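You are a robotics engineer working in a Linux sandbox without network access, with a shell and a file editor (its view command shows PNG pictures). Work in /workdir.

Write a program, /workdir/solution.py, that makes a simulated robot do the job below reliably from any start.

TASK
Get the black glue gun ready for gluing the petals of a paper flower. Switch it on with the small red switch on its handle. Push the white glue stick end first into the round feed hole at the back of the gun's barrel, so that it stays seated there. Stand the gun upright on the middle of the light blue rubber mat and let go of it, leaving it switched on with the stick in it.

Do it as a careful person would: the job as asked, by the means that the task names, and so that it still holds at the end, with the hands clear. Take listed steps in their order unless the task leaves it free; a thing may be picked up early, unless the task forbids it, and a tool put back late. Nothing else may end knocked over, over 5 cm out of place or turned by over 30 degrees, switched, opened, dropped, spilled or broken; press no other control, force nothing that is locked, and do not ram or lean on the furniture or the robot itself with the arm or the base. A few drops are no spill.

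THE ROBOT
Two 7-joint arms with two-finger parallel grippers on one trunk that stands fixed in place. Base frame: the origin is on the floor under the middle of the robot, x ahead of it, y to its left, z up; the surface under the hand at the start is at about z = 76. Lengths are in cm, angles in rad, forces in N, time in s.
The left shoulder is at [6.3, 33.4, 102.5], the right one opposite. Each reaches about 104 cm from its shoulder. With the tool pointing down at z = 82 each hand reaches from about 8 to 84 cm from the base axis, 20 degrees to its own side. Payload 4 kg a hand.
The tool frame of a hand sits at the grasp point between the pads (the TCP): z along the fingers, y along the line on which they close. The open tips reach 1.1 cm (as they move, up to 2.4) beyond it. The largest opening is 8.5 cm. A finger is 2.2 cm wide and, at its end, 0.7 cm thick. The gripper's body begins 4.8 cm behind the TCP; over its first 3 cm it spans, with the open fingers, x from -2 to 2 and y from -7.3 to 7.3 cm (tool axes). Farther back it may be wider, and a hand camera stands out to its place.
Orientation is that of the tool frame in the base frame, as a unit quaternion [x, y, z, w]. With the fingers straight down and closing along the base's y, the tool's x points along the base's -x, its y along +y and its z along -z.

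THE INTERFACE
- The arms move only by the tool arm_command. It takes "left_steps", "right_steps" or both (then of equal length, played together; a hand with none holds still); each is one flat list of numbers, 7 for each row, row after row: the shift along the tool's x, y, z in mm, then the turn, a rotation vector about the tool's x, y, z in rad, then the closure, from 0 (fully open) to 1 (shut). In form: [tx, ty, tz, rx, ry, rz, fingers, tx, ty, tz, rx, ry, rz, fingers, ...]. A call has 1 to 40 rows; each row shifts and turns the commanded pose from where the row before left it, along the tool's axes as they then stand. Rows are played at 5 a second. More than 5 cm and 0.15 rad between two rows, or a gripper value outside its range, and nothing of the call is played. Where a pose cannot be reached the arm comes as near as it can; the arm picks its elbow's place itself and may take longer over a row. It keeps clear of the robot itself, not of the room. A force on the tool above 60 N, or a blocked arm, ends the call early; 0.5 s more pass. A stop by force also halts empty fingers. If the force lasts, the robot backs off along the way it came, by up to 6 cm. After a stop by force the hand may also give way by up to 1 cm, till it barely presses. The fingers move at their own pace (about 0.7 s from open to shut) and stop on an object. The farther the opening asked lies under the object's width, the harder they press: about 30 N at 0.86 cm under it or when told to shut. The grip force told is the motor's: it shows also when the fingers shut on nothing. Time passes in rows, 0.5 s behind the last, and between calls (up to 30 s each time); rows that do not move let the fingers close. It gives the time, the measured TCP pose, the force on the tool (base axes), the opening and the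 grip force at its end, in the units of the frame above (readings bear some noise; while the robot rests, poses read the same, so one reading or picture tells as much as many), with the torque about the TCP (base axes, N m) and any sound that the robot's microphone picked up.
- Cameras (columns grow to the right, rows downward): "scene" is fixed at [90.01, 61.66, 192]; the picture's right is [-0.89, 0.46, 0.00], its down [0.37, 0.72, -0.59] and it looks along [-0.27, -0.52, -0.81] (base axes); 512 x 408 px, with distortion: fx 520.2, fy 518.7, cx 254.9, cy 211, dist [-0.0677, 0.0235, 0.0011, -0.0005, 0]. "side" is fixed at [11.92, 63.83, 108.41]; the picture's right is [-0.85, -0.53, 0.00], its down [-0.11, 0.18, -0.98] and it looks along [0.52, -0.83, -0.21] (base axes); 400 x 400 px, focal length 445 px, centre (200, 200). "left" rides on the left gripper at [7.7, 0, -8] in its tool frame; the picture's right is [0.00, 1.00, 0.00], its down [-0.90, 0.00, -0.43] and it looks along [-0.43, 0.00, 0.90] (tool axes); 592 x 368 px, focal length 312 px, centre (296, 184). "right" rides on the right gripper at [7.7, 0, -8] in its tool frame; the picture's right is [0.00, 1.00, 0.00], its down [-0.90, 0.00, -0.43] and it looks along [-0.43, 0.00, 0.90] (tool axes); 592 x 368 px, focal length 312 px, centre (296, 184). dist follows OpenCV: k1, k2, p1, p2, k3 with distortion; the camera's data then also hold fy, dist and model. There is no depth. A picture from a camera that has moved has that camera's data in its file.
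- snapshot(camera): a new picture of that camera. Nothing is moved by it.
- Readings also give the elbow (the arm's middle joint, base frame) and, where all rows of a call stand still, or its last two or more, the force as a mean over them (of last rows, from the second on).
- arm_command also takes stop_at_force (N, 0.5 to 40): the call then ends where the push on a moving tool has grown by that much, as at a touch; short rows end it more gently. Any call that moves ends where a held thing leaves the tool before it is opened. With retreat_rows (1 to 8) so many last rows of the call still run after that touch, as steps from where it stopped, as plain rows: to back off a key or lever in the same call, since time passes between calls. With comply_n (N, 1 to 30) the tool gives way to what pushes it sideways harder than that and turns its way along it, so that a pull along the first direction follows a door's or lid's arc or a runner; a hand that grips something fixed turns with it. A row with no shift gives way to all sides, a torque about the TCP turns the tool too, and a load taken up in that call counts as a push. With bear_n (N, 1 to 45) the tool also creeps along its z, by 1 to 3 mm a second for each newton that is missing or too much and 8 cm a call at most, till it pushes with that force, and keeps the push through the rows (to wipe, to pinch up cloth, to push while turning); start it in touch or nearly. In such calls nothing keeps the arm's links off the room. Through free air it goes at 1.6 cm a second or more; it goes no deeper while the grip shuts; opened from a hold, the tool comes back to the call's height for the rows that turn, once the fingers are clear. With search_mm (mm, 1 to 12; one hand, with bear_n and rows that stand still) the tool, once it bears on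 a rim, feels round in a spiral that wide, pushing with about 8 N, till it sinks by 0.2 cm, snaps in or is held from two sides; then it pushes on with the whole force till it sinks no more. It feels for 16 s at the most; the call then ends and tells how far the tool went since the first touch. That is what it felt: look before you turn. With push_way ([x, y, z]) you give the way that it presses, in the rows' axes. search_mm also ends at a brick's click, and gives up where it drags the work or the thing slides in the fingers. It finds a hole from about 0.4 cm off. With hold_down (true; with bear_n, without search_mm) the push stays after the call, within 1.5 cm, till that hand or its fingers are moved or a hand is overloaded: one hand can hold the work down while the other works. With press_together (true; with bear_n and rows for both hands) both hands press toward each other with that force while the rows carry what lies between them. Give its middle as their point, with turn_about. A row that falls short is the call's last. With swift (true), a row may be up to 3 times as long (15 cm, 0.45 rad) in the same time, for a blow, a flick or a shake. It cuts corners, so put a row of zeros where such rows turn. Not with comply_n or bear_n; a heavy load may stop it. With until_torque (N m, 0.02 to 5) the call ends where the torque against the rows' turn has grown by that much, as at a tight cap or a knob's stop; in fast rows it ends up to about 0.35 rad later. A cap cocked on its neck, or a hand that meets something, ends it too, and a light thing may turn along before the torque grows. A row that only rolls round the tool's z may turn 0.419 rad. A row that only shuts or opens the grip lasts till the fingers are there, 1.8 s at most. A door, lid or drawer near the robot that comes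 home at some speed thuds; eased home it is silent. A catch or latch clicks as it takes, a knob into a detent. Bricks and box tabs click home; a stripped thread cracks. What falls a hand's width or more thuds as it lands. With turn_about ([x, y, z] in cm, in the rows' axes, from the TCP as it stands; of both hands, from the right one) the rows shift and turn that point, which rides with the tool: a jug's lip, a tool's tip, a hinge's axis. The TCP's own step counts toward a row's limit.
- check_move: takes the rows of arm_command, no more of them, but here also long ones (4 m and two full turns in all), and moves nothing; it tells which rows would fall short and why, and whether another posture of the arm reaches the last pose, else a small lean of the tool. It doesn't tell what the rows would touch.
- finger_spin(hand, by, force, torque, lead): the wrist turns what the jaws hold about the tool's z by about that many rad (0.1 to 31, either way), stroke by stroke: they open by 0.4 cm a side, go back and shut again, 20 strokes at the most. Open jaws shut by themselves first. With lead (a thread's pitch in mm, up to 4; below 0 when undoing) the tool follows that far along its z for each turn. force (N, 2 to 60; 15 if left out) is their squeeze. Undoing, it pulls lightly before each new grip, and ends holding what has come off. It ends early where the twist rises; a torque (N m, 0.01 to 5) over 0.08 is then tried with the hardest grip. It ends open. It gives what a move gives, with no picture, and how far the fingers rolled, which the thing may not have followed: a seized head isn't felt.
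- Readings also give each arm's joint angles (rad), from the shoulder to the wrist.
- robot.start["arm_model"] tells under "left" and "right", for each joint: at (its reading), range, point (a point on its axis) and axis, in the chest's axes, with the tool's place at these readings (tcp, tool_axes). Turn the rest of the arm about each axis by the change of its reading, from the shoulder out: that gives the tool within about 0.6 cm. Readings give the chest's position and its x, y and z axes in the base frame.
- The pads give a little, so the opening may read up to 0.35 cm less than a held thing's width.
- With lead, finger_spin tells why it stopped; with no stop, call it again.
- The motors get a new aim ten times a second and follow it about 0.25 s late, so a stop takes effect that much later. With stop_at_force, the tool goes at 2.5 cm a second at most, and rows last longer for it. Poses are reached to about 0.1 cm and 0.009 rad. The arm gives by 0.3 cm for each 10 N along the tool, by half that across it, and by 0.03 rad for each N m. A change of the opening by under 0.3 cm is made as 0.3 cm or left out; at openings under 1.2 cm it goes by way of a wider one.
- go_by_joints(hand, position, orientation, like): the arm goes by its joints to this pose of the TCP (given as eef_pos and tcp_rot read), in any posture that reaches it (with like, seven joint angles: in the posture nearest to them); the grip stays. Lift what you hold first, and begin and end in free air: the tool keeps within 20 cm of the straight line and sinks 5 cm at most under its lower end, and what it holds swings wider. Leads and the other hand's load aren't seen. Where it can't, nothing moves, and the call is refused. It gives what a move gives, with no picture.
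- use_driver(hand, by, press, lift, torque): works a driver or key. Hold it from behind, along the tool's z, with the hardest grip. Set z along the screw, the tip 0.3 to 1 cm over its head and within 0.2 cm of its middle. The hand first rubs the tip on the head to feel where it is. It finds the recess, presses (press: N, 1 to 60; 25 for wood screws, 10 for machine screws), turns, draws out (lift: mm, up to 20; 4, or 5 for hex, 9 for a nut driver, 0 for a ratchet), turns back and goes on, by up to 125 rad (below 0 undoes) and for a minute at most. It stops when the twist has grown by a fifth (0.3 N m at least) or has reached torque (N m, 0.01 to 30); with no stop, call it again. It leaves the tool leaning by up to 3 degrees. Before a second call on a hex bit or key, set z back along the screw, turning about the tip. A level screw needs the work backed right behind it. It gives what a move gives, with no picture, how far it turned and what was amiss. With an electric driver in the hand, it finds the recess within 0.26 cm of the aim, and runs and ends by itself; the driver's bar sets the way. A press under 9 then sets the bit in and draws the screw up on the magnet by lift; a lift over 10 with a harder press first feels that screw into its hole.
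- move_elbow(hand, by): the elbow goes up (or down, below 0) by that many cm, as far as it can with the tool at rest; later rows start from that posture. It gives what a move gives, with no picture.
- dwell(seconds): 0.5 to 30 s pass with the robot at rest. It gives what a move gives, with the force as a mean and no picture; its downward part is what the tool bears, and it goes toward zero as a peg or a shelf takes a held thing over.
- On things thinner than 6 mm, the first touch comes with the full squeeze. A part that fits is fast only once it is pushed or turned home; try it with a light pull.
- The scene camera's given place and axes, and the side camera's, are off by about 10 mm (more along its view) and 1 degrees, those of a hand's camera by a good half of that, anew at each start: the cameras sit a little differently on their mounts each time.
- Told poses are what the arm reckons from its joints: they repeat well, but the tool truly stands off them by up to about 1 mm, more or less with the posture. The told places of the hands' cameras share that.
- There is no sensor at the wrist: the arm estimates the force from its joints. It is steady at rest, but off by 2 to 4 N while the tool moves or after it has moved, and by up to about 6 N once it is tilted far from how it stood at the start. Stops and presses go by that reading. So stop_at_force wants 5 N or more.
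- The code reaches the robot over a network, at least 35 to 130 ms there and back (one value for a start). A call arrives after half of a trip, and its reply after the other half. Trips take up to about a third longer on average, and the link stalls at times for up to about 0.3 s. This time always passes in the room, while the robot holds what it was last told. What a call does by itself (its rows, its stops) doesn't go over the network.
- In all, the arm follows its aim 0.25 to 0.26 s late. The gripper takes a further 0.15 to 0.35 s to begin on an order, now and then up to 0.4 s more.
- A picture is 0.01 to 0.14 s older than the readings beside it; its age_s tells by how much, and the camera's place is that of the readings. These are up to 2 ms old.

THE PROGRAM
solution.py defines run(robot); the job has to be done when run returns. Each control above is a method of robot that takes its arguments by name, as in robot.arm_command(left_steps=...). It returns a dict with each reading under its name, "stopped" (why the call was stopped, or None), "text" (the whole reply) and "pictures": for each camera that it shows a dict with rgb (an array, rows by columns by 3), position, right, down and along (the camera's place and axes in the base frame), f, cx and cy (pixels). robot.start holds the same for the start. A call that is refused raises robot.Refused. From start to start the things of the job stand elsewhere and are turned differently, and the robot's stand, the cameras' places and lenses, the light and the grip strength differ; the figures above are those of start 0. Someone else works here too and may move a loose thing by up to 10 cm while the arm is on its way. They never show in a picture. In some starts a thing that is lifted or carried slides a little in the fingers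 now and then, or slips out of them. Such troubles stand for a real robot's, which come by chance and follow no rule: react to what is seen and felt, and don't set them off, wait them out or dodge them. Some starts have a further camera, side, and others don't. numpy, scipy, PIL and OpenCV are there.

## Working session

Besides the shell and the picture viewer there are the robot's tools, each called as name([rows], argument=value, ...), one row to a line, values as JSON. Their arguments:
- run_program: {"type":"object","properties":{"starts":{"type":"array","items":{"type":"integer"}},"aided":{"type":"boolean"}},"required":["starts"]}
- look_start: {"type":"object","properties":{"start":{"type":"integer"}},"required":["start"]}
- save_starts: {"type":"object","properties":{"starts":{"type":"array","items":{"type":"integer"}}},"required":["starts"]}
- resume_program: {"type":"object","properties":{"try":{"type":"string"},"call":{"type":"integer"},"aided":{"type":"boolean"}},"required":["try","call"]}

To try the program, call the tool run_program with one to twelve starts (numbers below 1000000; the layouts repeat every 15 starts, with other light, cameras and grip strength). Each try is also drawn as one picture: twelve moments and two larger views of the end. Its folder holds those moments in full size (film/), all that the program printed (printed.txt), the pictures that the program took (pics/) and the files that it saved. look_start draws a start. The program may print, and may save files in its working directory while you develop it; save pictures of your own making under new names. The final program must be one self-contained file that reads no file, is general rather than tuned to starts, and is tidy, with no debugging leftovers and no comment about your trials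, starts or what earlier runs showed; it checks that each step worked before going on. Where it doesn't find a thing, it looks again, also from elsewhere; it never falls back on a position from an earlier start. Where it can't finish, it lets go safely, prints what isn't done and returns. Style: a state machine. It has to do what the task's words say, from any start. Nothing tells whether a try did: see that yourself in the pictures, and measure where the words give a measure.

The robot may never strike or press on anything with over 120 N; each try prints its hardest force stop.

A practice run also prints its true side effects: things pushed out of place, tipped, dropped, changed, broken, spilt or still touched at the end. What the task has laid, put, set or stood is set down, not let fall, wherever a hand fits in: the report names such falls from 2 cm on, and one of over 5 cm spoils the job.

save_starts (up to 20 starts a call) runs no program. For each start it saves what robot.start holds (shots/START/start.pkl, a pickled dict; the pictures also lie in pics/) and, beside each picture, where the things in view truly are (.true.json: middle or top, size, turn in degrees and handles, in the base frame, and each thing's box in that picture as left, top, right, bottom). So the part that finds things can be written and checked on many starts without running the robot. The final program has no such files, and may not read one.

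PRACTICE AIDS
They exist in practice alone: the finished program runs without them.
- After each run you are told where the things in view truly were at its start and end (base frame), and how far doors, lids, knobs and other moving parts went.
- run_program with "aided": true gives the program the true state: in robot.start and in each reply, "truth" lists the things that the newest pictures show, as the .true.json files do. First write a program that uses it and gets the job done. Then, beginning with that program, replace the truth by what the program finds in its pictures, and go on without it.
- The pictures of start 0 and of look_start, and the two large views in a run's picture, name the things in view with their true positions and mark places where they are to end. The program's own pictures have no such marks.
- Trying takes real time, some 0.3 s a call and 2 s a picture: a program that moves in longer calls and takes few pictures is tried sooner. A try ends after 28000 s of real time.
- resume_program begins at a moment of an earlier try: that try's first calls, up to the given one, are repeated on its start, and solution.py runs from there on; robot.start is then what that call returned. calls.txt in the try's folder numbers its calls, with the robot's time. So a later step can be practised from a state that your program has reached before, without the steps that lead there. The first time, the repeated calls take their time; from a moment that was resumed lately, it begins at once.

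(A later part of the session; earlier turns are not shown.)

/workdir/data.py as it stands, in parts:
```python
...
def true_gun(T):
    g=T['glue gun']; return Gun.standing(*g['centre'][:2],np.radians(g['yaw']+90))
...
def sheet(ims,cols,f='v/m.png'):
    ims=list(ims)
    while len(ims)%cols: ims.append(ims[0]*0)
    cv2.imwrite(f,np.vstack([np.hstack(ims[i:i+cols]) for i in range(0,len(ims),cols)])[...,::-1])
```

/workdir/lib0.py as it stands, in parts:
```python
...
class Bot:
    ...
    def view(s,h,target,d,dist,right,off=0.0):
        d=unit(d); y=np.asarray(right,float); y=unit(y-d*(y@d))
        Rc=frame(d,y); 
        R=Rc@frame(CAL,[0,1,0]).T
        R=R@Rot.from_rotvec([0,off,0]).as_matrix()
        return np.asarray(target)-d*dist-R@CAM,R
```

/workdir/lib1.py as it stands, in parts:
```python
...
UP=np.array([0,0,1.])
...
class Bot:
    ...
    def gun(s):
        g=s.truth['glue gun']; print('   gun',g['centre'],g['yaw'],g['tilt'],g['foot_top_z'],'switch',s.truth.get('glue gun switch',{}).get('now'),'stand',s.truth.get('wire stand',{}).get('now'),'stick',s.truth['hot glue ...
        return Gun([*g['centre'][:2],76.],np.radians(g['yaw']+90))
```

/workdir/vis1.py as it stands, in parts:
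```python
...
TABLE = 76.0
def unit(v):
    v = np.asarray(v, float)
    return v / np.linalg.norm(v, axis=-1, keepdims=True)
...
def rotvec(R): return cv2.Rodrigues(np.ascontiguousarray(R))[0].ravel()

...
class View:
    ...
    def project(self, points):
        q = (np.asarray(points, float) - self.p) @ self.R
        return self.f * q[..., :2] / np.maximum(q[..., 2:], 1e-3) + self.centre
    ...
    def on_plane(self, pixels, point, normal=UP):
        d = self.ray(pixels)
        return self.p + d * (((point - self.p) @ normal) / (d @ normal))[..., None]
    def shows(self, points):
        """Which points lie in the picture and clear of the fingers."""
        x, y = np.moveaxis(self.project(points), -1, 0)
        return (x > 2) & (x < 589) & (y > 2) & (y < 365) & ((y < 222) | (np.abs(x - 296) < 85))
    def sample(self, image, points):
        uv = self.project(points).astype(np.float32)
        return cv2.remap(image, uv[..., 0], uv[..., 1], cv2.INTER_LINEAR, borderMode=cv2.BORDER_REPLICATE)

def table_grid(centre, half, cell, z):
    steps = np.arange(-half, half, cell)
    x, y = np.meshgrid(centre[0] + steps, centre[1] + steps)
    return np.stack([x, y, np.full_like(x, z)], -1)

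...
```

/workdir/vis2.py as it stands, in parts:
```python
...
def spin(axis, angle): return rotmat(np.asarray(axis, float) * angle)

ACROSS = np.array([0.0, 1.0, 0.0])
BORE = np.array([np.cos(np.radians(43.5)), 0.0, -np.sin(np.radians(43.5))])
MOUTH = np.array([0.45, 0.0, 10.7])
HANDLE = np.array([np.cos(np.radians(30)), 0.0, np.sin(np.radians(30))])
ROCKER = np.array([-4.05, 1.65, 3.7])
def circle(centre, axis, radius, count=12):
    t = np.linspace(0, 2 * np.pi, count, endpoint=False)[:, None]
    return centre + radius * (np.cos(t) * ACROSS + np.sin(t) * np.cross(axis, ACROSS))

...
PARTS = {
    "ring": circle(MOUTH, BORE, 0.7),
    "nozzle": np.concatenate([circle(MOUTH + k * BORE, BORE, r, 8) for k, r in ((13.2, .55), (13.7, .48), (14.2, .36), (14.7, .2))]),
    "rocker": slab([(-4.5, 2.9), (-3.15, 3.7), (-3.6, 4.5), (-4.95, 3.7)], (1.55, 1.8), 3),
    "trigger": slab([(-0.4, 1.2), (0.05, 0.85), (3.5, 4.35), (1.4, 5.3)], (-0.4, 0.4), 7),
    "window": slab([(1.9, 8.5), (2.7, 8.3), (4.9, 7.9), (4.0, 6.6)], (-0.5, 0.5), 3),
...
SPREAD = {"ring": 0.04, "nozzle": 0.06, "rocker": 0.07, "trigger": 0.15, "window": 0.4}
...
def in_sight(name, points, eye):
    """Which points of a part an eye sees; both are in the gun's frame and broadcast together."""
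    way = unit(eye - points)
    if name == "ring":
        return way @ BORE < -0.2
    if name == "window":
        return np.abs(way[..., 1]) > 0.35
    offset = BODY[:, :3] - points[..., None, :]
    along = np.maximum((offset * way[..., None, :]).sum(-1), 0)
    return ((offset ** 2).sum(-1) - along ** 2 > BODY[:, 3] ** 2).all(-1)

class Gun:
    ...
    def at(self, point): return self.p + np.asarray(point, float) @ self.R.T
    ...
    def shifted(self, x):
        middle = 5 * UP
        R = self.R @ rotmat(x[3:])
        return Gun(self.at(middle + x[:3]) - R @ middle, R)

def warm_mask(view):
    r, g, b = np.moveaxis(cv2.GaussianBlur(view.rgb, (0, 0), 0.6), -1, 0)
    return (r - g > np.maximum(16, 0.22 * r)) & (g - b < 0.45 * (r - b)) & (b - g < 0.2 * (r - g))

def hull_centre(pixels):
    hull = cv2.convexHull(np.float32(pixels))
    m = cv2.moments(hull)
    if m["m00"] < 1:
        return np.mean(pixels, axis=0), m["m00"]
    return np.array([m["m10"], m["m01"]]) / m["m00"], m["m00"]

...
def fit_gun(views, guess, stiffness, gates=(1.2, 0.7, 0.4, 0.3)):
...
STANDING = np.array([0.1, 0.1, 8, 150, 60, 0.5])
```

```bash
cd /workdir; cut -c1-330 runs/013_start2/log.txt
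```

```text
off 0 0 -> [ 2.22 -0.04  0.12] F [-0.8, 3.9, 0.9] 
    inhand [ 2.09  0.11 -2.19] tilt 46 seat [54.4, 4.7, 84.8]
off 0 0.1 -> [ 2.23 -0.03  0.17] F [-0.4, 1.6, 0.0] 
    inhand [ 2.12  0.04 -2.21] tilt 46 seat [54.4, 4.7, 84.8]
off 0 -0.1 -> [ 1.25  0.03 -0.06] F [-1.2, -0.9, -2.4] STOP
    search 17.2s [ 1.65 -0.4  -0.  ] F [1.2, -5.2, 3.7] None ["right joints allow a turn about the tool's z of: [4.014, -2.618]", 'the right tool went since the first touch: [-0.45, 0.26, -0.24]']
    inhand [ 1.89  0.14 -2.16] tilt 45 seat [54.4, 4.7, 84.8]
off 0 0.2 -> [1.48 0.   0.23] F [-1.7, 1.4, -0.2] STOP
    search 18.8s [ 4.72 -0.21 -0.1 ] F [2.4, -2.2, 5.9] None ["right joints allow a turn about the tool's z of: [4.189, -2.618]", 'the right tool went since the first touch: [-0.3, -0.06, -0.57]']
    inhand [ 1.74  0.15 -2.03] tilt 50 seat [54.4, 4.9, 84.8]
off 0 -0.2 -> [ 1.84  0.06 -0.14] F [-1.3, 0.2, 2.3] STOP
    inhand [ 1.7   0.14 -2.05] tilt 50 seat [54.4, 4.9, 84.7]
off 0.1 0 -> [2.   0.11 0.12] F [-1.0, -0.1, 4.5] 
    inhand [ 1.72  0.21 -1.99] tilt 50 seat [54.4, 4.9, 84.7]
off -0.1 0 -> [ 2.02 -0.09  0.12] F [-1.8, -2.5, 0.6] 
    inhand [ 1.7   0.16 -2.03] tilt 50 seat [54.4, 4.9, 84.7]
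off 0.2 0 -> [1.98 0.29 0.06] F [-0.9, 1.4, 1.9] STOP
    inhand [ 1.71  0.12 -2.06] tilt 49 seat [54.4, 5.0, 84.6]
off -0.2 0 -> [ 2.07 -0.24  0.07] F [-1.6, -0.2, 2.3] 
    inhand [ 1.7   0.14 -2.05] tilt 49 seat [54.4, 5.0, 84.6]
off 0.25 0.25 -> [2.07 0.26 0.31] F [0.3, -1.3, 1.5] 
    inhand [ 1.71  0.19 -2.1 ] tilt 50 seat [54.4, 5.0, 84.6]
off 0 -0.4 -> [ 2.03  0.04 -0.34] F [-2.2, -1.4, 2.5] 
    inhand [ 1.66  0.16 -2.06] tilt 50 seat [54.4, 5.0, 84.6]
```

```bash
cd /workdir
cat > vis3.py <<'E'
from vis2 import *
import warnings
STICK_LENGTH, STICK_RADIUS = 10.0, 0.55
MAT_SIZE = (12.0, 10.0)

def table_map(views, grid):
    """The views flattened onto the grid and merged; cells that none of them shows are black."""
    layers = np.ma.array([v.sample(v.rgb, grid) for v in views],
                         mask=[np.repeat(~v.shows(grid)[..., None], 3, -1) for v in views])
    return np.ma.median(layers, axis=0).filled(0).astype(np.float32)

def disc(size):
    return cv2.getStructuringElement(cv2.MORPH_ELLIPSE, (int(size) | 1,) * 2)

def patches(mask, grid):
    """Middle, long direction, length, width and filled share of each patch in a mask."""
    cell = np.linalg.norm(grid[0, 1] - grid[0, 0])
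    for outline in cv2.findContours(np.uint8(mask), cv2.RETR_EXTERNAL, cv2.CHAIN_APPROX_NONE)[0]:
        if len(outline) > 6 / cell:
            x, y = cv2.boxPoints(cv2.minAreaRect(outline)).T
            corners = grid[0, 0] + np.outer(x, grid[0, 1] - grid[0, 0]) + np.outer(y, grid[1, 0] - grid[0, 0])
            short, long = sorted([corners[1] - corners[0], corners[3] - corners[0]], key=np.linalg.norm)
            length, width = np.linalg.norm(long), np.linalg.norm(short)
            yield corners.mean(0), unit(long), length + cell, width + cell, cv2.contourArea(outline) * cell ** 2 / max(length * width, 1e-3)

def find_stick(views, near, span):
    grid = table_grid(near, span, 0.1, TABLE + STICK_RADIUS)
    white = table_map(views, grid).min(2)
    for level in (150, 120, 180, 95, 210):
        for middle, way, length, width, filled in patches(white > level, grid):
            if abs(length - STICK_LENGTH) < 0.9 and 0.6 < width < 1.8 and filled > 0.65:
                return middle, way, length, width, level
    return None

def find_mat(views, near, span):
    grid = table_grid(near, span, 0.15, TABLE + 0.2)
    r, g, b = np.moveaxis(table_map(views, grid), -1, 0)
    for level in (135, 110, 160, 90):
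        blue = np.uint8((g > level) & (g > r) & (b > 1.05 * r))
        blue = cv2.morphologyEx(cv2.morphologyEx(blue, cv2.MORPH_CLOSE, disc(5)), cv2.MORPH_OPEN, disc(11))
        for middle, way, length, width, filled in patches(cv2.morphologyEx(blue, cv2.MORPH_CLOSE, disc(45)), grid):
            if np.abs(np.subtract((length, width), MAT_SIZE)).max() < 1.0 and filled > 0.6:
                return middle, way, length, width, level
    return None

def edge_at(profile):
    """Index, to a fraction, at which a profile rises most steeply."""
    slope = np.gradient(cv2.GaussianBlur(np.float32(profile)[None], (0, 0), 1)[0])
    _, runs = cv2.connectedComponents(np.uint8(slope >= 0.5 * slope.max())[None])
    weight = (slope - 0.5 * slope.max()) * (runs[0] == runs[0, slope.argmax()])
    return weight @ np.arange(len(slope)) / max(weight.sum(), 1e-6)

def stick_middle(view, point, way):
    """Pixel of the stick's centre line abreast of a point near it, and the stick's width there."""
    side = unit(np.cross(way, view.p - point))
    across, along = np.arange(-1.1, 1.11, 0.04), np.linspace(-0.5, 0.5, 11)
    strip = point + along[:, None, None] * way + across[:, None] * side
    profile = view.sample(view.rgb.min(2), strip).mean(0)
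    half = len(across) // 2
    low, high = across[0] + 0.04 * edge_at(profile[:half]), across[-1] - 0.04 * edge_at(profile[:half:-1])
    return view.project(point + side * (low + high) / 2), high - low

def ring_pixel(view, gun, gate=0.7):
    warm = np.argwhere(warm_mask(view))[:, ::-1]
    centre = view.project(gun.at(MOUTH))
    scale = view.f / np.linalg.norm(gun.at(MOUTH) - view.p)
    for radius in (0.7 + gate, 1.0):
        mine = warm[np.linalg.norm(warm - centre, axis=1) < radius * scale]
        if len(mine) < 8:
            return None
        centre = hull_centre(mine)[0]
    return centre
E
cat > t1.py <<'E'
from data import *
from vis3 import *
np.set_printoptions(suppress=True,precision=2,linewidth=200)
def pose(r,h): return np.array(r[h+'_eef_pos']),Rotation.from_quat(r[h+'_tcp_rot']).as_matrix()
def show(f,t): return 'NONE' if f is None else '%s a%.1f %.1fx%.1f L%d'%((f[0]-t['centre'])[:2],(np.degrees(np.arctan2(f[1][1],f[1][0]))-t['yaw'])%180-90,f[2],f[3],f[4])
for st,S in runs():
    V=[s[1] for s in S if s[0]=='survey']; T=[s for s in S if s[0]=='survey-scene'][0][2]
    o='%d stick %s | mat %s'%(st,show(find_stick(V,[66,0],34),T['hot glue stick']),show(find_mat(V,[66,5],34),T['silicone drip mat']))
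    for s in S:
        if s[0]=='over stick': o+=' | '+show(find_stick([s[1]],s[2]['hot glue stick']['centre'],15),s[2]['hot glue stick'])
    E=[s for s in S if s[0]=='end']
    if E: o+=' | end '+show(find_mat([s[1] for s in E],E[-1][2]['silicone drip mat']['centre'],18),E[-1][2]['silicone drip mat'])
    print(o)
E
python3 t1.py
```

```text
6 stick [ 0.19 -0.1 ] a1.5 10.1x1.5 L150 | mat [-0.09 -0.  ] a-0.4 12.2x10.3 L135
9 stick [ 0.07 -0.25] a-0.7 10.4x1.4 L150 | mat [ 0.05 -0.17] a0.0 12.2x10.2 L135 | [-0.05 -0.05] a0.0 10.2x1.2 L150 | end NONE
1 stick [ 0.2  -0.05] a0.0 10.4x1.3 L150 | mat [0.18 0.02] a-0.6 12.2x10.1 L135 | [0.05 0.05] a0.0 10.2x1.0 L150
10 stick [ 0.3  -0.05] a0.0 10.2x1.3 L150 | mat [-0.01 -0.08] a-0.3 12.2x10.1 L135 | [0.2  0.05] a0.0 10.2x1.1 L150 | end NONE
12 stick [ 0.2  -0.15] a-1.2 10.2x1.4 L150 | mat [-0.03  0.01] a0.6 12.2x10.2 L135 | [-0.1   0.05] a0.0 10.2x1.1 L150 | end NONE
13 stick [0.1 0.1] a0.0 10.3x1.3 L150 | mat [-0.04  0.02] a0.1 12.1x10.2 L135 | [0.   0.15] a0.0 10.2x1.1 L150 | end NONE
14 stick [ 0.25 -0.15] a0.0 10.4x1.4 L150 | mat [-0.13 -0.1 ] a1.0 12.1x10.2 L135 | [ 0.05 -0.1 ] a0.0 10.3x1.2 L150
2 stick [-0.15  0.05] a0.0 10.4x1.4 L150 | mat [-0.22  0.09] a0.1 12.3x10.2 L135 | [-0.25  0.25] a0.0 10.2x1.2 L150
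20 stick [-0.05 -0.15] a0.0 10.4x1.2 L150 | mat [-0.05 -0.04] a0.5 12.2x10.2 L135 | [0. 0.] a0.0 10.3x1.1 L150 | end NONE
21 stick [ 0.15 -0.25] a0.0 10.2x1.4 L150 | mat [-0.  -0.3] a1.0 12.1x10.3 L135 | [ 0.14 -0.15] a-0.8 10.2x1.2 L150 | end [-0.   -0.15] a1.0 12.1x10.0 L110
3 stick [0.1  0.15] a0.0 10.4x1.3 L150 | mat [-0.11  0.24] a-0.3 12.3x10.3 L135 | [-0.15  0.2 ] a0.0 10.3x1.2 L150 | end NONE
5 stick [0.15 0.05] a0.0 10.4x1.2 L150 | mat [ 0.14 -0.01] a0.5 12.2x10.2 L135 | [0.15 0.1 ] a0.0 10.3x1.2 L150 | end NONE
7 stick [ 0.1  -0.01] a-1.3 10.3x1.5 L150 | mat [-0.1  0.1] a0.0 12.2x10.2 L135 | [-0.2  0.1] a0.0 10.3x1.1 L150 | end NONE
8 stick [-0.05 -0.15] a0.0 10.2x1.2 L150 | mat [-0.12 -0.13] a0.0 12.2x10.2 L135 | [0.05 0.  ] a0.0 10.3x1.2 L150
```

```bash
cd /workdir; python3 - <<'E'
s=open('vis3.py').read()
a=s.index("def find_mat"); b=s.index("def edge_at")
s=s[:a]+'''def find_mat(views, near, span, cell=0.25):
    """Middle and long direction of the rectangle that best covers the light blue on the table."""
    grid = table_grid(near, span, cell, TABLE + 0.2)
    blue = np.zeros(grid.shape[:2], np.float32)
    for view in views:
        r, g, b = np.moveaxis(view.sample(view.rgb, grid), -1, 0)
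        blue = np.maximum(blue, (g > 120) & (g > 1.05 * r) & (b > 1.1 * r) & view.shows(grid))
    offsets = table_grid((0, 0), 10 + cell / 2, cell, 0) + [cell / 2, cell / 2, 0]
    best = 0.3, None
    for angle in np.radians(np.arange(0, 180, 2)):
        local = offsets @ spin(UP, angle)
        outside = (np.abs(local[..., :2]) - np.divide(MAT_SIZE, 2)).max(-1)
        template = np.clip(-outside / cell, -1, 1) * (outside < 1.5) * cell ** 2 / np.prod(MAT_SIZE)
        _, score, _, (j, i) = cv2.minMaxLoc(cv2.filter2D(blue, -1, template))
        if score > best[0]:
            best = score, (grid[i, j], spin(UP, angle)[:, 0], score, 0, 0)
    return best[1]

'''+s[b:]
s+='''
def held_stick(view, hand, tip, way):
    """Tip and direction of the stick in a side view, taking it to lie in the plane between the fingers."""
    normal = hand[1][:, 1]
    steps = np.arange(-4.5, 4.5, 0.05)
    grid = tip - 1.5 * way + steps[:, None, None] * np.cross(way, normal) + steps[:, None] * way
    rgb = view.sample(view.rgb, grid)
    white = (rgb.min(2) > 95) & (rgb.min(2) > 0.72 * rgb.max(2)) & view.shows(grid)
    white = cv2.morphologyEx(np.uint8(white), cv2.MORPH_OPEN, disc(9))
    found = [p for p in patches(white, grid) if 2.5 < p[2] < 9 and 0.6 < p[3] < 2 and abs(p[1] @ way) > 0.8]
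    if not found:
        return None
    middle, axis, length, _, _ = min(found, key=lambda p: np.linalg.norm(p[0] - tip + 2.5 * way))
    axis *= np.sign(axis @ way)
    end = middle + axis * length / 2
    W=[stick_middle(view, end - d * axis, axis) for d in (1.1, min(length - 1, 4.5))]
    front, rear = (view.on_plane(w[0], tip, normal) for w in W)
    axis = unit(front - rear)
    line = front + np.arange(2.5, -0.3, -0.04)[None, :, None] * axis
    return front + (2.5 - 0.04 * edge_at(view.sample(view.rgb.min(2), line)[0])) * axis, axis, [w[1] for w in W]
'''
open('vis3.py','w').write(s)
E
python3 t1.py | sed 's/stick[^|]*|//; s/| \[[^|]*//'
cat > t3.py <<'E'
from data import *
from vis3 import *
np.set_printoptions(suppress=True,precision=2,linewidth=200)
def pose(r,h): return np.array(r[h+'_eef_pos']),Rotation.from_quat(r[h+'_tcp_rot']).as_matrix()
ax=np.array([.866,0,.5]); N=np.array([.5,0,-.866]); B=np.array([ax,ACROSS,N])
for st,S in runs():
    Z=[s for s in S if s[0]=='side']
    if not Z: continue
    O=[s[1] for s in S if s[0]=='on']; T=Z[0][2]; g=fit_gun(O,true_gun(T),STANDING)[0]; o='%2d'%st
    for L,Rr in (Z[:2],Z[2:]):
        p,R=pose(Rr[3],'right'); way=R@ax; tip=p+R@[0.62,0,2.92]+5*way
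        c,w=stick_middle(Rr[1],tip-1.2*way,way); yt=(Rr[1].on_plane(c,tip-1.2*way,Rr[1].R[:,2])-p)@R[:,1]
        M=g.at(MOUTH); rp=ring_pixel(Rr[1],g); yr=(Rr[1].on_plane(rp,M,Rr[1].R[:,2])-p)@R[:,1]
        t,a,W=held_stick(L[1],(p,R),tip+yt*R[:,1],way); m=L[1].on_plane(ring_pixel(L[1],g),p+yr*R[:,1],R[:,1])
        n=np.cross(a,R[:,1])*-1; d=np.array([(m-t)@a,yr-yt,(m-t)@n])
        o+=' | d%s tip%s ang%.1f w%.2f ringerr%s'%(d,B@R.T@(t-tip),np.degrees(np.arcsin(N@R.T@a)),W[0],B@R.T@(m-M))
    tr=B@R.T@(np.array(T["glue gun's feed hole"]['top'])-T['hot glue stick']['centre'])
    print(o,'true',tr-[7.85,0,0])
E
python3 t3.py
```

```text
6  mat [ 0.05 -0.05] a1.0 0.9x0.0 L0
9  mat [ 0.2  -0.05] a0.0 0.9x0.0 L0 | end [-0.25 -0.5 ] a-3.0 0.3x0.0 L0
1  mat [ 0.05 -0.15] a0.0 0.9x0.0 L0 
10  mat [0.1 0. ] a0.0 0.9x0.0 L0 | end [-0.25 -0.25] a0.0 0.4x0.0 L0
12  mat [-0.1 -0.2] a1.0 0.9x0.0 L0 | end [-0.25 -0.25] a-1.0 0.4x0.0 L0
13  mat [-0.05 -0.05] a0.0 0.9x0.0 L0 | end [0.   0.25] a0.0 0.3x0.0 L0
14  mat [ 0.05 -0.05] a1.0 0.9x0.0 L0 
2  mat [-0.25 -0.1 ] a0.0 0.9x0.0 L0 
20  mat [-0.1  -0.15] a1.0 0.9x0.0 L0 | end [-0.25  0.  ] a1.0 0.4x0.0 L0
21  mat [ 0.05 -0.3 ] a1.0 0.9x0.0 L0 | end [0. 0.] a1.0 0.6x0.0 L0
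3  mat [-0.2   0.15] a-1.0 0.9x0.0 L0 | end [0.  0.5] a1.0 0.4x0.0 L0
5  mat [ 0.15 -0.15] a1.0 0.9x0.0 L0 | end [-0.25  0.  ] a-1.0 0.4x0.0 L0
7  mat [-0.25 -0.2 ] a1.0 0.9x0.0 L0 | end [-4.25 -0.5 ] a21.0 0.4x0.0 L0
8  mat [-0.05 -0.15] a1.0 0.9x0.0 L0 
 9 | d[ 1.76 -0.15 -0.09] tip[0.04 0.05 0.19] ang-0.2 w0.67 ringerr[-0.12 -0.17  0.24] | d[ 1.67 -0.13  0.25] tip[0.19 0.04 0.02] ang-3.0 w1.00 ringerr[-0.06 -0.16  0.34] true [ 2.04  0.08 -0.02]
 1 | d[ 2.12 -0.04 -0.21] tip[0.04 0.06 0.4 ] ang-0.2 w0.61 ringerr[-0.08  0.16  0.06] | d[ 2.11 -0.04 -0.53] tip[0.03 0.06 0.53] ang5.6 w0.69 ringerr[-0.06  0.16  0.09] true [2.2  0.01 0.04]
10 | d[ 1.99  0.04 -0.27] tip[0.36 0.31 0.15] ang0.3 w0.67 ringerr[ 0.05  0.22 -0.28] | d[ 1.97  0.05 -0.2 ] tip[0.38 0.31 0.07] ang0.0 w0.74 ringerr[ 0.06  0.23 -0.32] true [ 2.12  0.06 -0.02]
12 | d[ 1.98  0.19 -0.28] tip[ 0.19 -0.09  0.31] ang-0.3 w0.64 ringerr[ 0.01  0.11 -0.04] | d[ 1.97  0.16 -0.26] tip[ 0.19 -0.08  0.37] ang-0.4 w0.70 ringerr[-0.01  0.1   0.05] true [2.05 0.11 0.01]
13 | d[ 2.03  0.02 -0.16] tip[0.28 0.1  0.29] ang-0.7 w0.67 ringerr[ 0.11  0.35 -0.08] | d[ 2.02 -0.01 -0.21] tip[0.35 0.11 0.3 ] ang-0.4 w0.75 ringerr[ 0.14  0.31 -0.1 ] true [ 2.13 -0.07  0.06]
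14 | d[ 2.25  0.04 -0.31] tip[0.26 0.1  0.14] ang0.1 w0.61 ringerr[ 0.19  0.19 -0.14] | d[ 2.24  0.06 -0.33] tip[0.28 0.1  0.13] ang0.2 w0.69 ringerr[ 0.2   0.19 -0.18] true [ 2.26 -0.06 -0.08]
 2 | d[ 1.71 -0.22 -0.09] tip[ 0.35 -0.09  0.47] ang0.4 w0.60 ringerr[-0.1  -0.16  0.45] | d[ 1.67 -0.21 -0.21] tip[ 0.32 -0.09  0.56] ang5.3 w0.74 ringerr[-0.15 -0.15  0.55] true [2.05 0.02 0.09]
20 | d[ 1.98  0.18 -0.19] tip[ 0.37 -0.02  0.24] ang-0.3 w0.66 ringerr[ 0.1   0.08 -0.04] | d[ 1.92  0.19 -0.05] tip[ 0.44 -0.02  0.11] ang-0.9 w0.87 ringerr[ 0.12  0.09 -0.06] true [2.05 0.08 0.09]
21 | d[ 1.99  0.09 -0.35] tip[0.25 0.11 0.08] ang-0.4 w0.62 ringerr[ 0.1   0.06 -0.24] | d[ 1.97  0.09 -0.29] tip[0.3  0.12 0.02] ang-0.5 w0.72 ringerr[ 0.13  0.06 -0.24] true [ 2.05  0.02 -0.02]
 3 | d[ 2.02  0.07 -0.37] tip[ 0.5  -0.06  0.55] ang-0.2 w0.62 ringerr[0.16 0.16 0.  ] | d[ 1.96  0.06 -0.36] tip[ 0.51 -0.04  0.52] ang3.0 w0.89 ringerr[0.14 0.17 0.1 ] true [ 2.12  0.01 -0.05]
 5 | d[ 1.94  0.04 -0.2 ] tip[0.36 0.26 0.28] ang-0.6 w0.70 ringerr[ 0.02  0.24 -0.05] | d[ 1.96  0.03 -0.26] tip[0.38 0.26 0.19] ang0.2 w0.79 ringerr[ 0.08  0.23 -0.18] true [ 2.12  0.12 -0.07]
 7 | d[ 2.07  0.02 -0.26] tip[ 0.35 -0.08  0.42] ang-0.6 w0.63 ringerr[0.09 0.09 0.16] | d[ 2.05  0.03 -0.31] tip[ 0.36 -0.09  0.44] ang-0.5 w0.71 ringerr[0.09 0.09 0.14] true [ 2.12 -0.03 -0.02]
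 8 | d[ 1.88  0.05 -0.04] tip[ 0.37 -0.   -0.16] ang-0.4 w1.13 ringerr[ 0.12  0.05 -0.22] | d[1.87 0.06 0.01] tip[ 0.42 -0.   -0.15] ang-0.7 w1.13 ringerr[ 0.16  0.07 -0.17] true [ 2.05  0.07 -0.01]
```

```bash
cd /workdir; cat > t4.py <<'E'
from data import *
from vis3 import *
np.set_printoptions(suppress=True,precision=0,linewidth=200); ims=[]
for st,S in runs():
    if st not in (1,2,3,8,10,14): continue
    Z=[s for s in S if s[0]=='side']; O=[s[1] for s in S if s[0]=='on']; g=fit_gun(O,true_gun(Z[0][2]),STANDING)[0]
    row=[]
    for v,h in ((Z[0][1],40),(Z[1][1],55),(O[0],30)):
        uv=v.project(g.at(MOUTH-(1.5 if h>30 else 0)*BORE)); k=150/h; M=np.array([[k,0,150-k*uv[0]],[0,k,150-k*uv[1]]])
        im=cv2.warpAffine(v.rgb,M,(300,300),flags=cv2.INTER_CUBIC); im=(255*(np.clip(im,0,255)/255)**0.6).astype(np.uint8)
        cs,_=cv2.findContours(cv2.warpAffine(np.uint8(warm_mask(v))*255,M,(300,300))//128,cv2.RETR_EXTERNAL,cv2.CHAIN_APPROX_NONE); cv2.drawContours(im,cs,-1,(255,255,0),1); row.append(im)
    ims.append(np.vstack(row))
sheet(ims,6)
E
python3 t4.py
```

```text
(no output)
```

View /workdir/v/m.png

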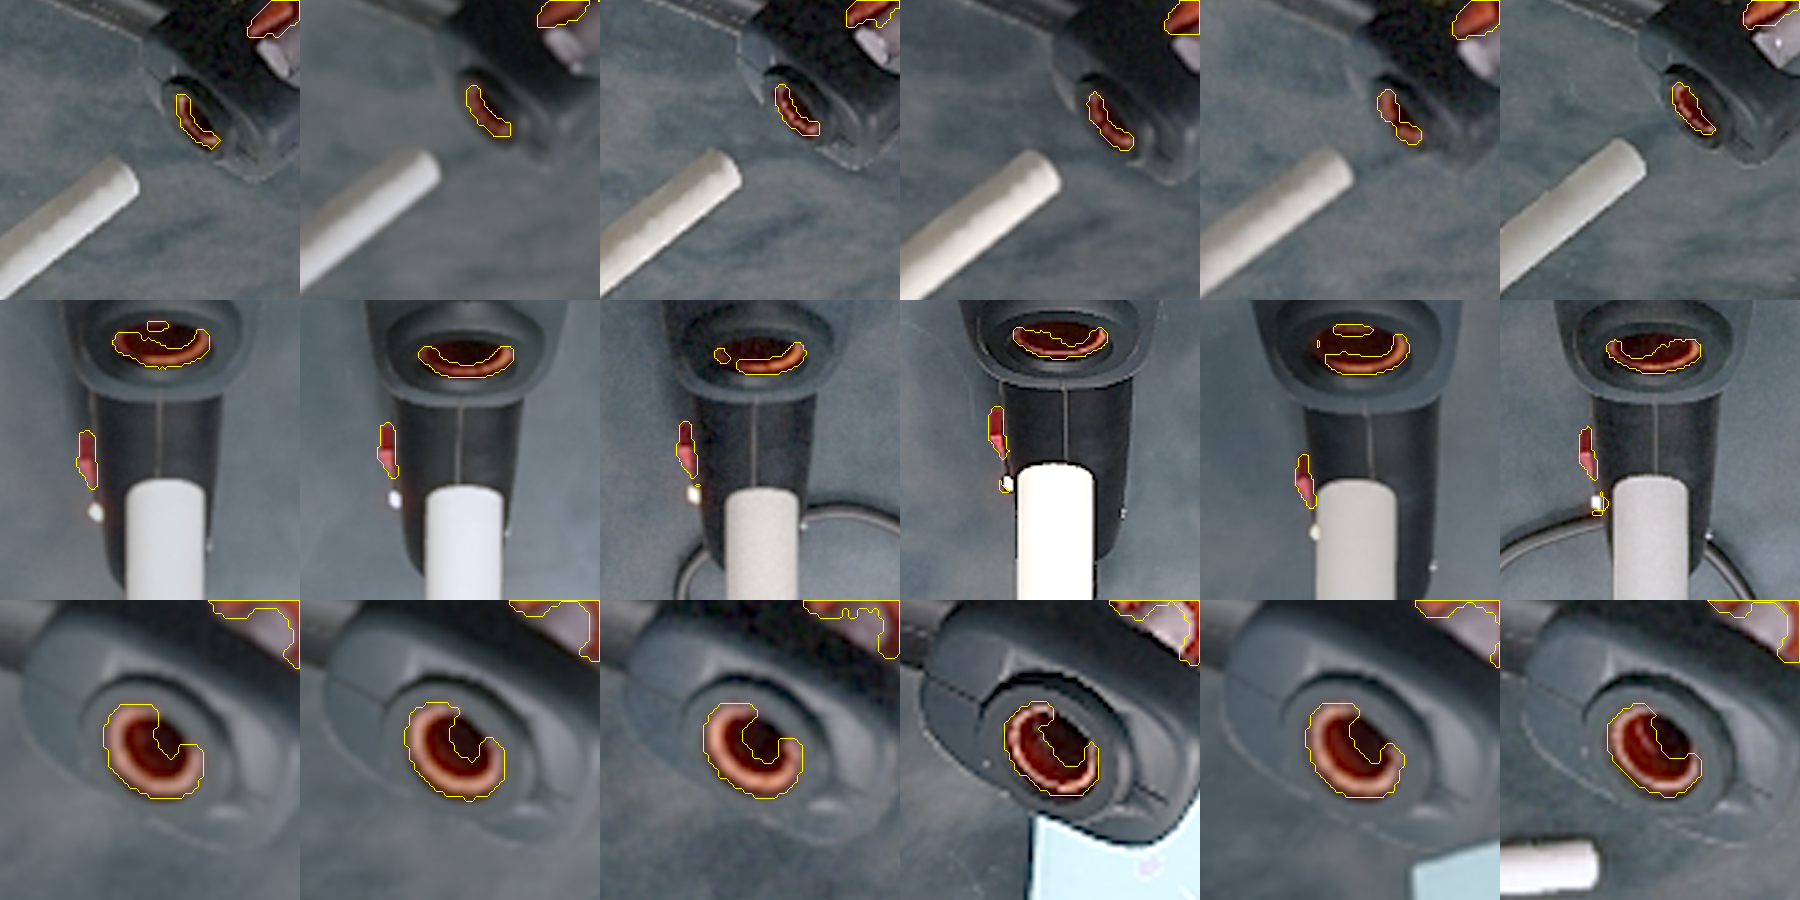

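```bash
cd /workdir; python3 - <<'E'
s=open('vis2.py').read()
s=s.replace('''        return way @ BORE < -0.2
''','''        facing = -way @ BORE
        return (facing > 0.25) & ((way * (points - MOUTH)).sum(-1) < 0.5 * facing - 0.12)
''').replace('circle(MOUTH, BORE, 0.7)','circle(MOUTH, BORE, 0.72, 24)')
open('vis2.py','w').write(s)
E
cat > t4.py <<'E'
from data import *
import vis2
np.set_printoptions(suppress=True,precision=2,linewidth=200)
D=[]; LAMP=ROCKER-1.9*HANDLE-[0,0.05,0]
for st,S in runs():
    O=[s for s in S if s[0]=='off']; T=O[-1][2]; g=fit_gun([s[1] for s in O],true_gun(T),STANDING)
    D.append((g,T)); o='%2d'%st
    for tag in ('off','on','end'):
        Z=[s for s in S if s[0]==tag]
        if not Z: continue
        gg=fit_gun([s[1] for s in Z],true_gun(Z[-1][2]),STANDING)[0]; o+=' '+tag
        for s in Z:
            v=s[1]; uv=v.project(gg.at(LAMP)).round().astype(int); c=v.raw[uv[1]-5:uv[1]+6,uv[0]-5:uv[0]+6].reshape(-1,3)
            o+=' %d/%d'%(c[:,1].max(),np.sort(c[:,1])[-6])
    print(o)
    if st in (5,10,9):
        for tag in ('before gun','on'):
            pass
# joint refinement of part offsets
names=list(PARTS)
def res(x):
    off=dict(zip(names,x[:15].reshape(5,3))); r=[x[:15]*0.5,x[1:15:3][[0,1,3,4]]*100]
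    for k,(f,T) in enumerate(D):
        d=x[15+6*k:21+6*k]; g=f[0].shifted(d); t=true_gun(T)
        r+=[(t.local(g.at(5*UP))-5*UP)/0.12,rotvec(t.R.T@g.R)/0.008,(g.at([2.55,0,8.8])-T["glue gun's feed hole"]['top'])/0.12]
        for v,n,p,px,sh in f[3]: r.append((v.project(g.at(p+off[n]))-px)/np.hypot(SPREAD[n]/sh*12,0.5))
    return np.concatenate(r)
x=least_squares(res,np.zeros(15+6*len(D)),loss='soft_l1').x
for n,o in zip(names,x[:15].reshape(5,3)): print(n,o)
E
python3 t4.py; grep -h PLAN runs/01[12]*/log.txt | cut -c1-60 | sort | uniq -c | tr '\n' ';'
```

```text
 6 off 59/42 172/83 110/53 on 235/231 244/236
 9 off 62/54 218/119 160/62 on 241/238 255/255 end 255/237 255/243
 1 off 94/74 120/82 63/41 on 255/255 255/255
10 off 185/96 125/95 201/116 on 251/243 255/255 end 255/228 232/207
12 off 158/98 172/107 194/122 on 255/255 255/255 end 250/228 241/232
13 off 105/43 149/50 202/54 on 255/255 255/255 end 255/255 255/255
14 off 93/49 172/119 102/57 on 250/236 245/240
 2 off 246/54 246/97 207/53 on 255/255 255/255
20 off 255/73 244/86 227/49 on 255/255 255/253 end 255/255 255/255
21 off 166/72 218/108 250/115 on 255/255 255/255 end 209/196 194/185
 3 off 160/89 202/110 149/93 on 255/255 255/255 end 255/235 240/216
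 5 off 72/44 191/99 177/77 on 255/254 255/255 end 206/182 249/230
 7 off 64/58 156/97 155/77 on 255/254 255/255 end 255/246
 8 off 242/85 230/142 236/119 on 255/255 255/253
ring [ 0.17  0.   -0.06]
nozzle [-0.11  0.    0.13]
rocker [-0.04  0.04  0.01]
trigger [-0.    0.   -0.05]
window [-0.01  0.   -0.29]
      1 PLAN left (-1.7, 5.15, 60, -1) [54.  2. 76.] 90.0;      1 PLAN left (5.9, 5.7, 125, 1) [54.  2. 76.] 90.0;      2 PLAN left (5.9, 5.7, 140, -1) [54. -8. 76.] 90.0;      1 PLAN right (-1.7, 5.15, 40, -1) [54. -4. 76.] 90.0;      2 PLAN right (-1.7, 5.15, 60, -1) [54.  2. 76.] 90.0;      1 PLAN right (-1.7, 5.15, 60, -1) [54. -4. 76.] 90.0;      2 PLAN right (-1.7, 5.15, 60, -1) [54. -8. 76.] 90.0;      2 PLAN right (-1.7, 5.15, 70, -1) [ 42. -14.  76.] 90.0;      1 PLAN right (5.9, 5.7, 110, -1) [42. -4. 76.] 90.0;      1 PLAN right (5.9, 5.7, 110, -1) [54. -4. 76.] 90.0;
```

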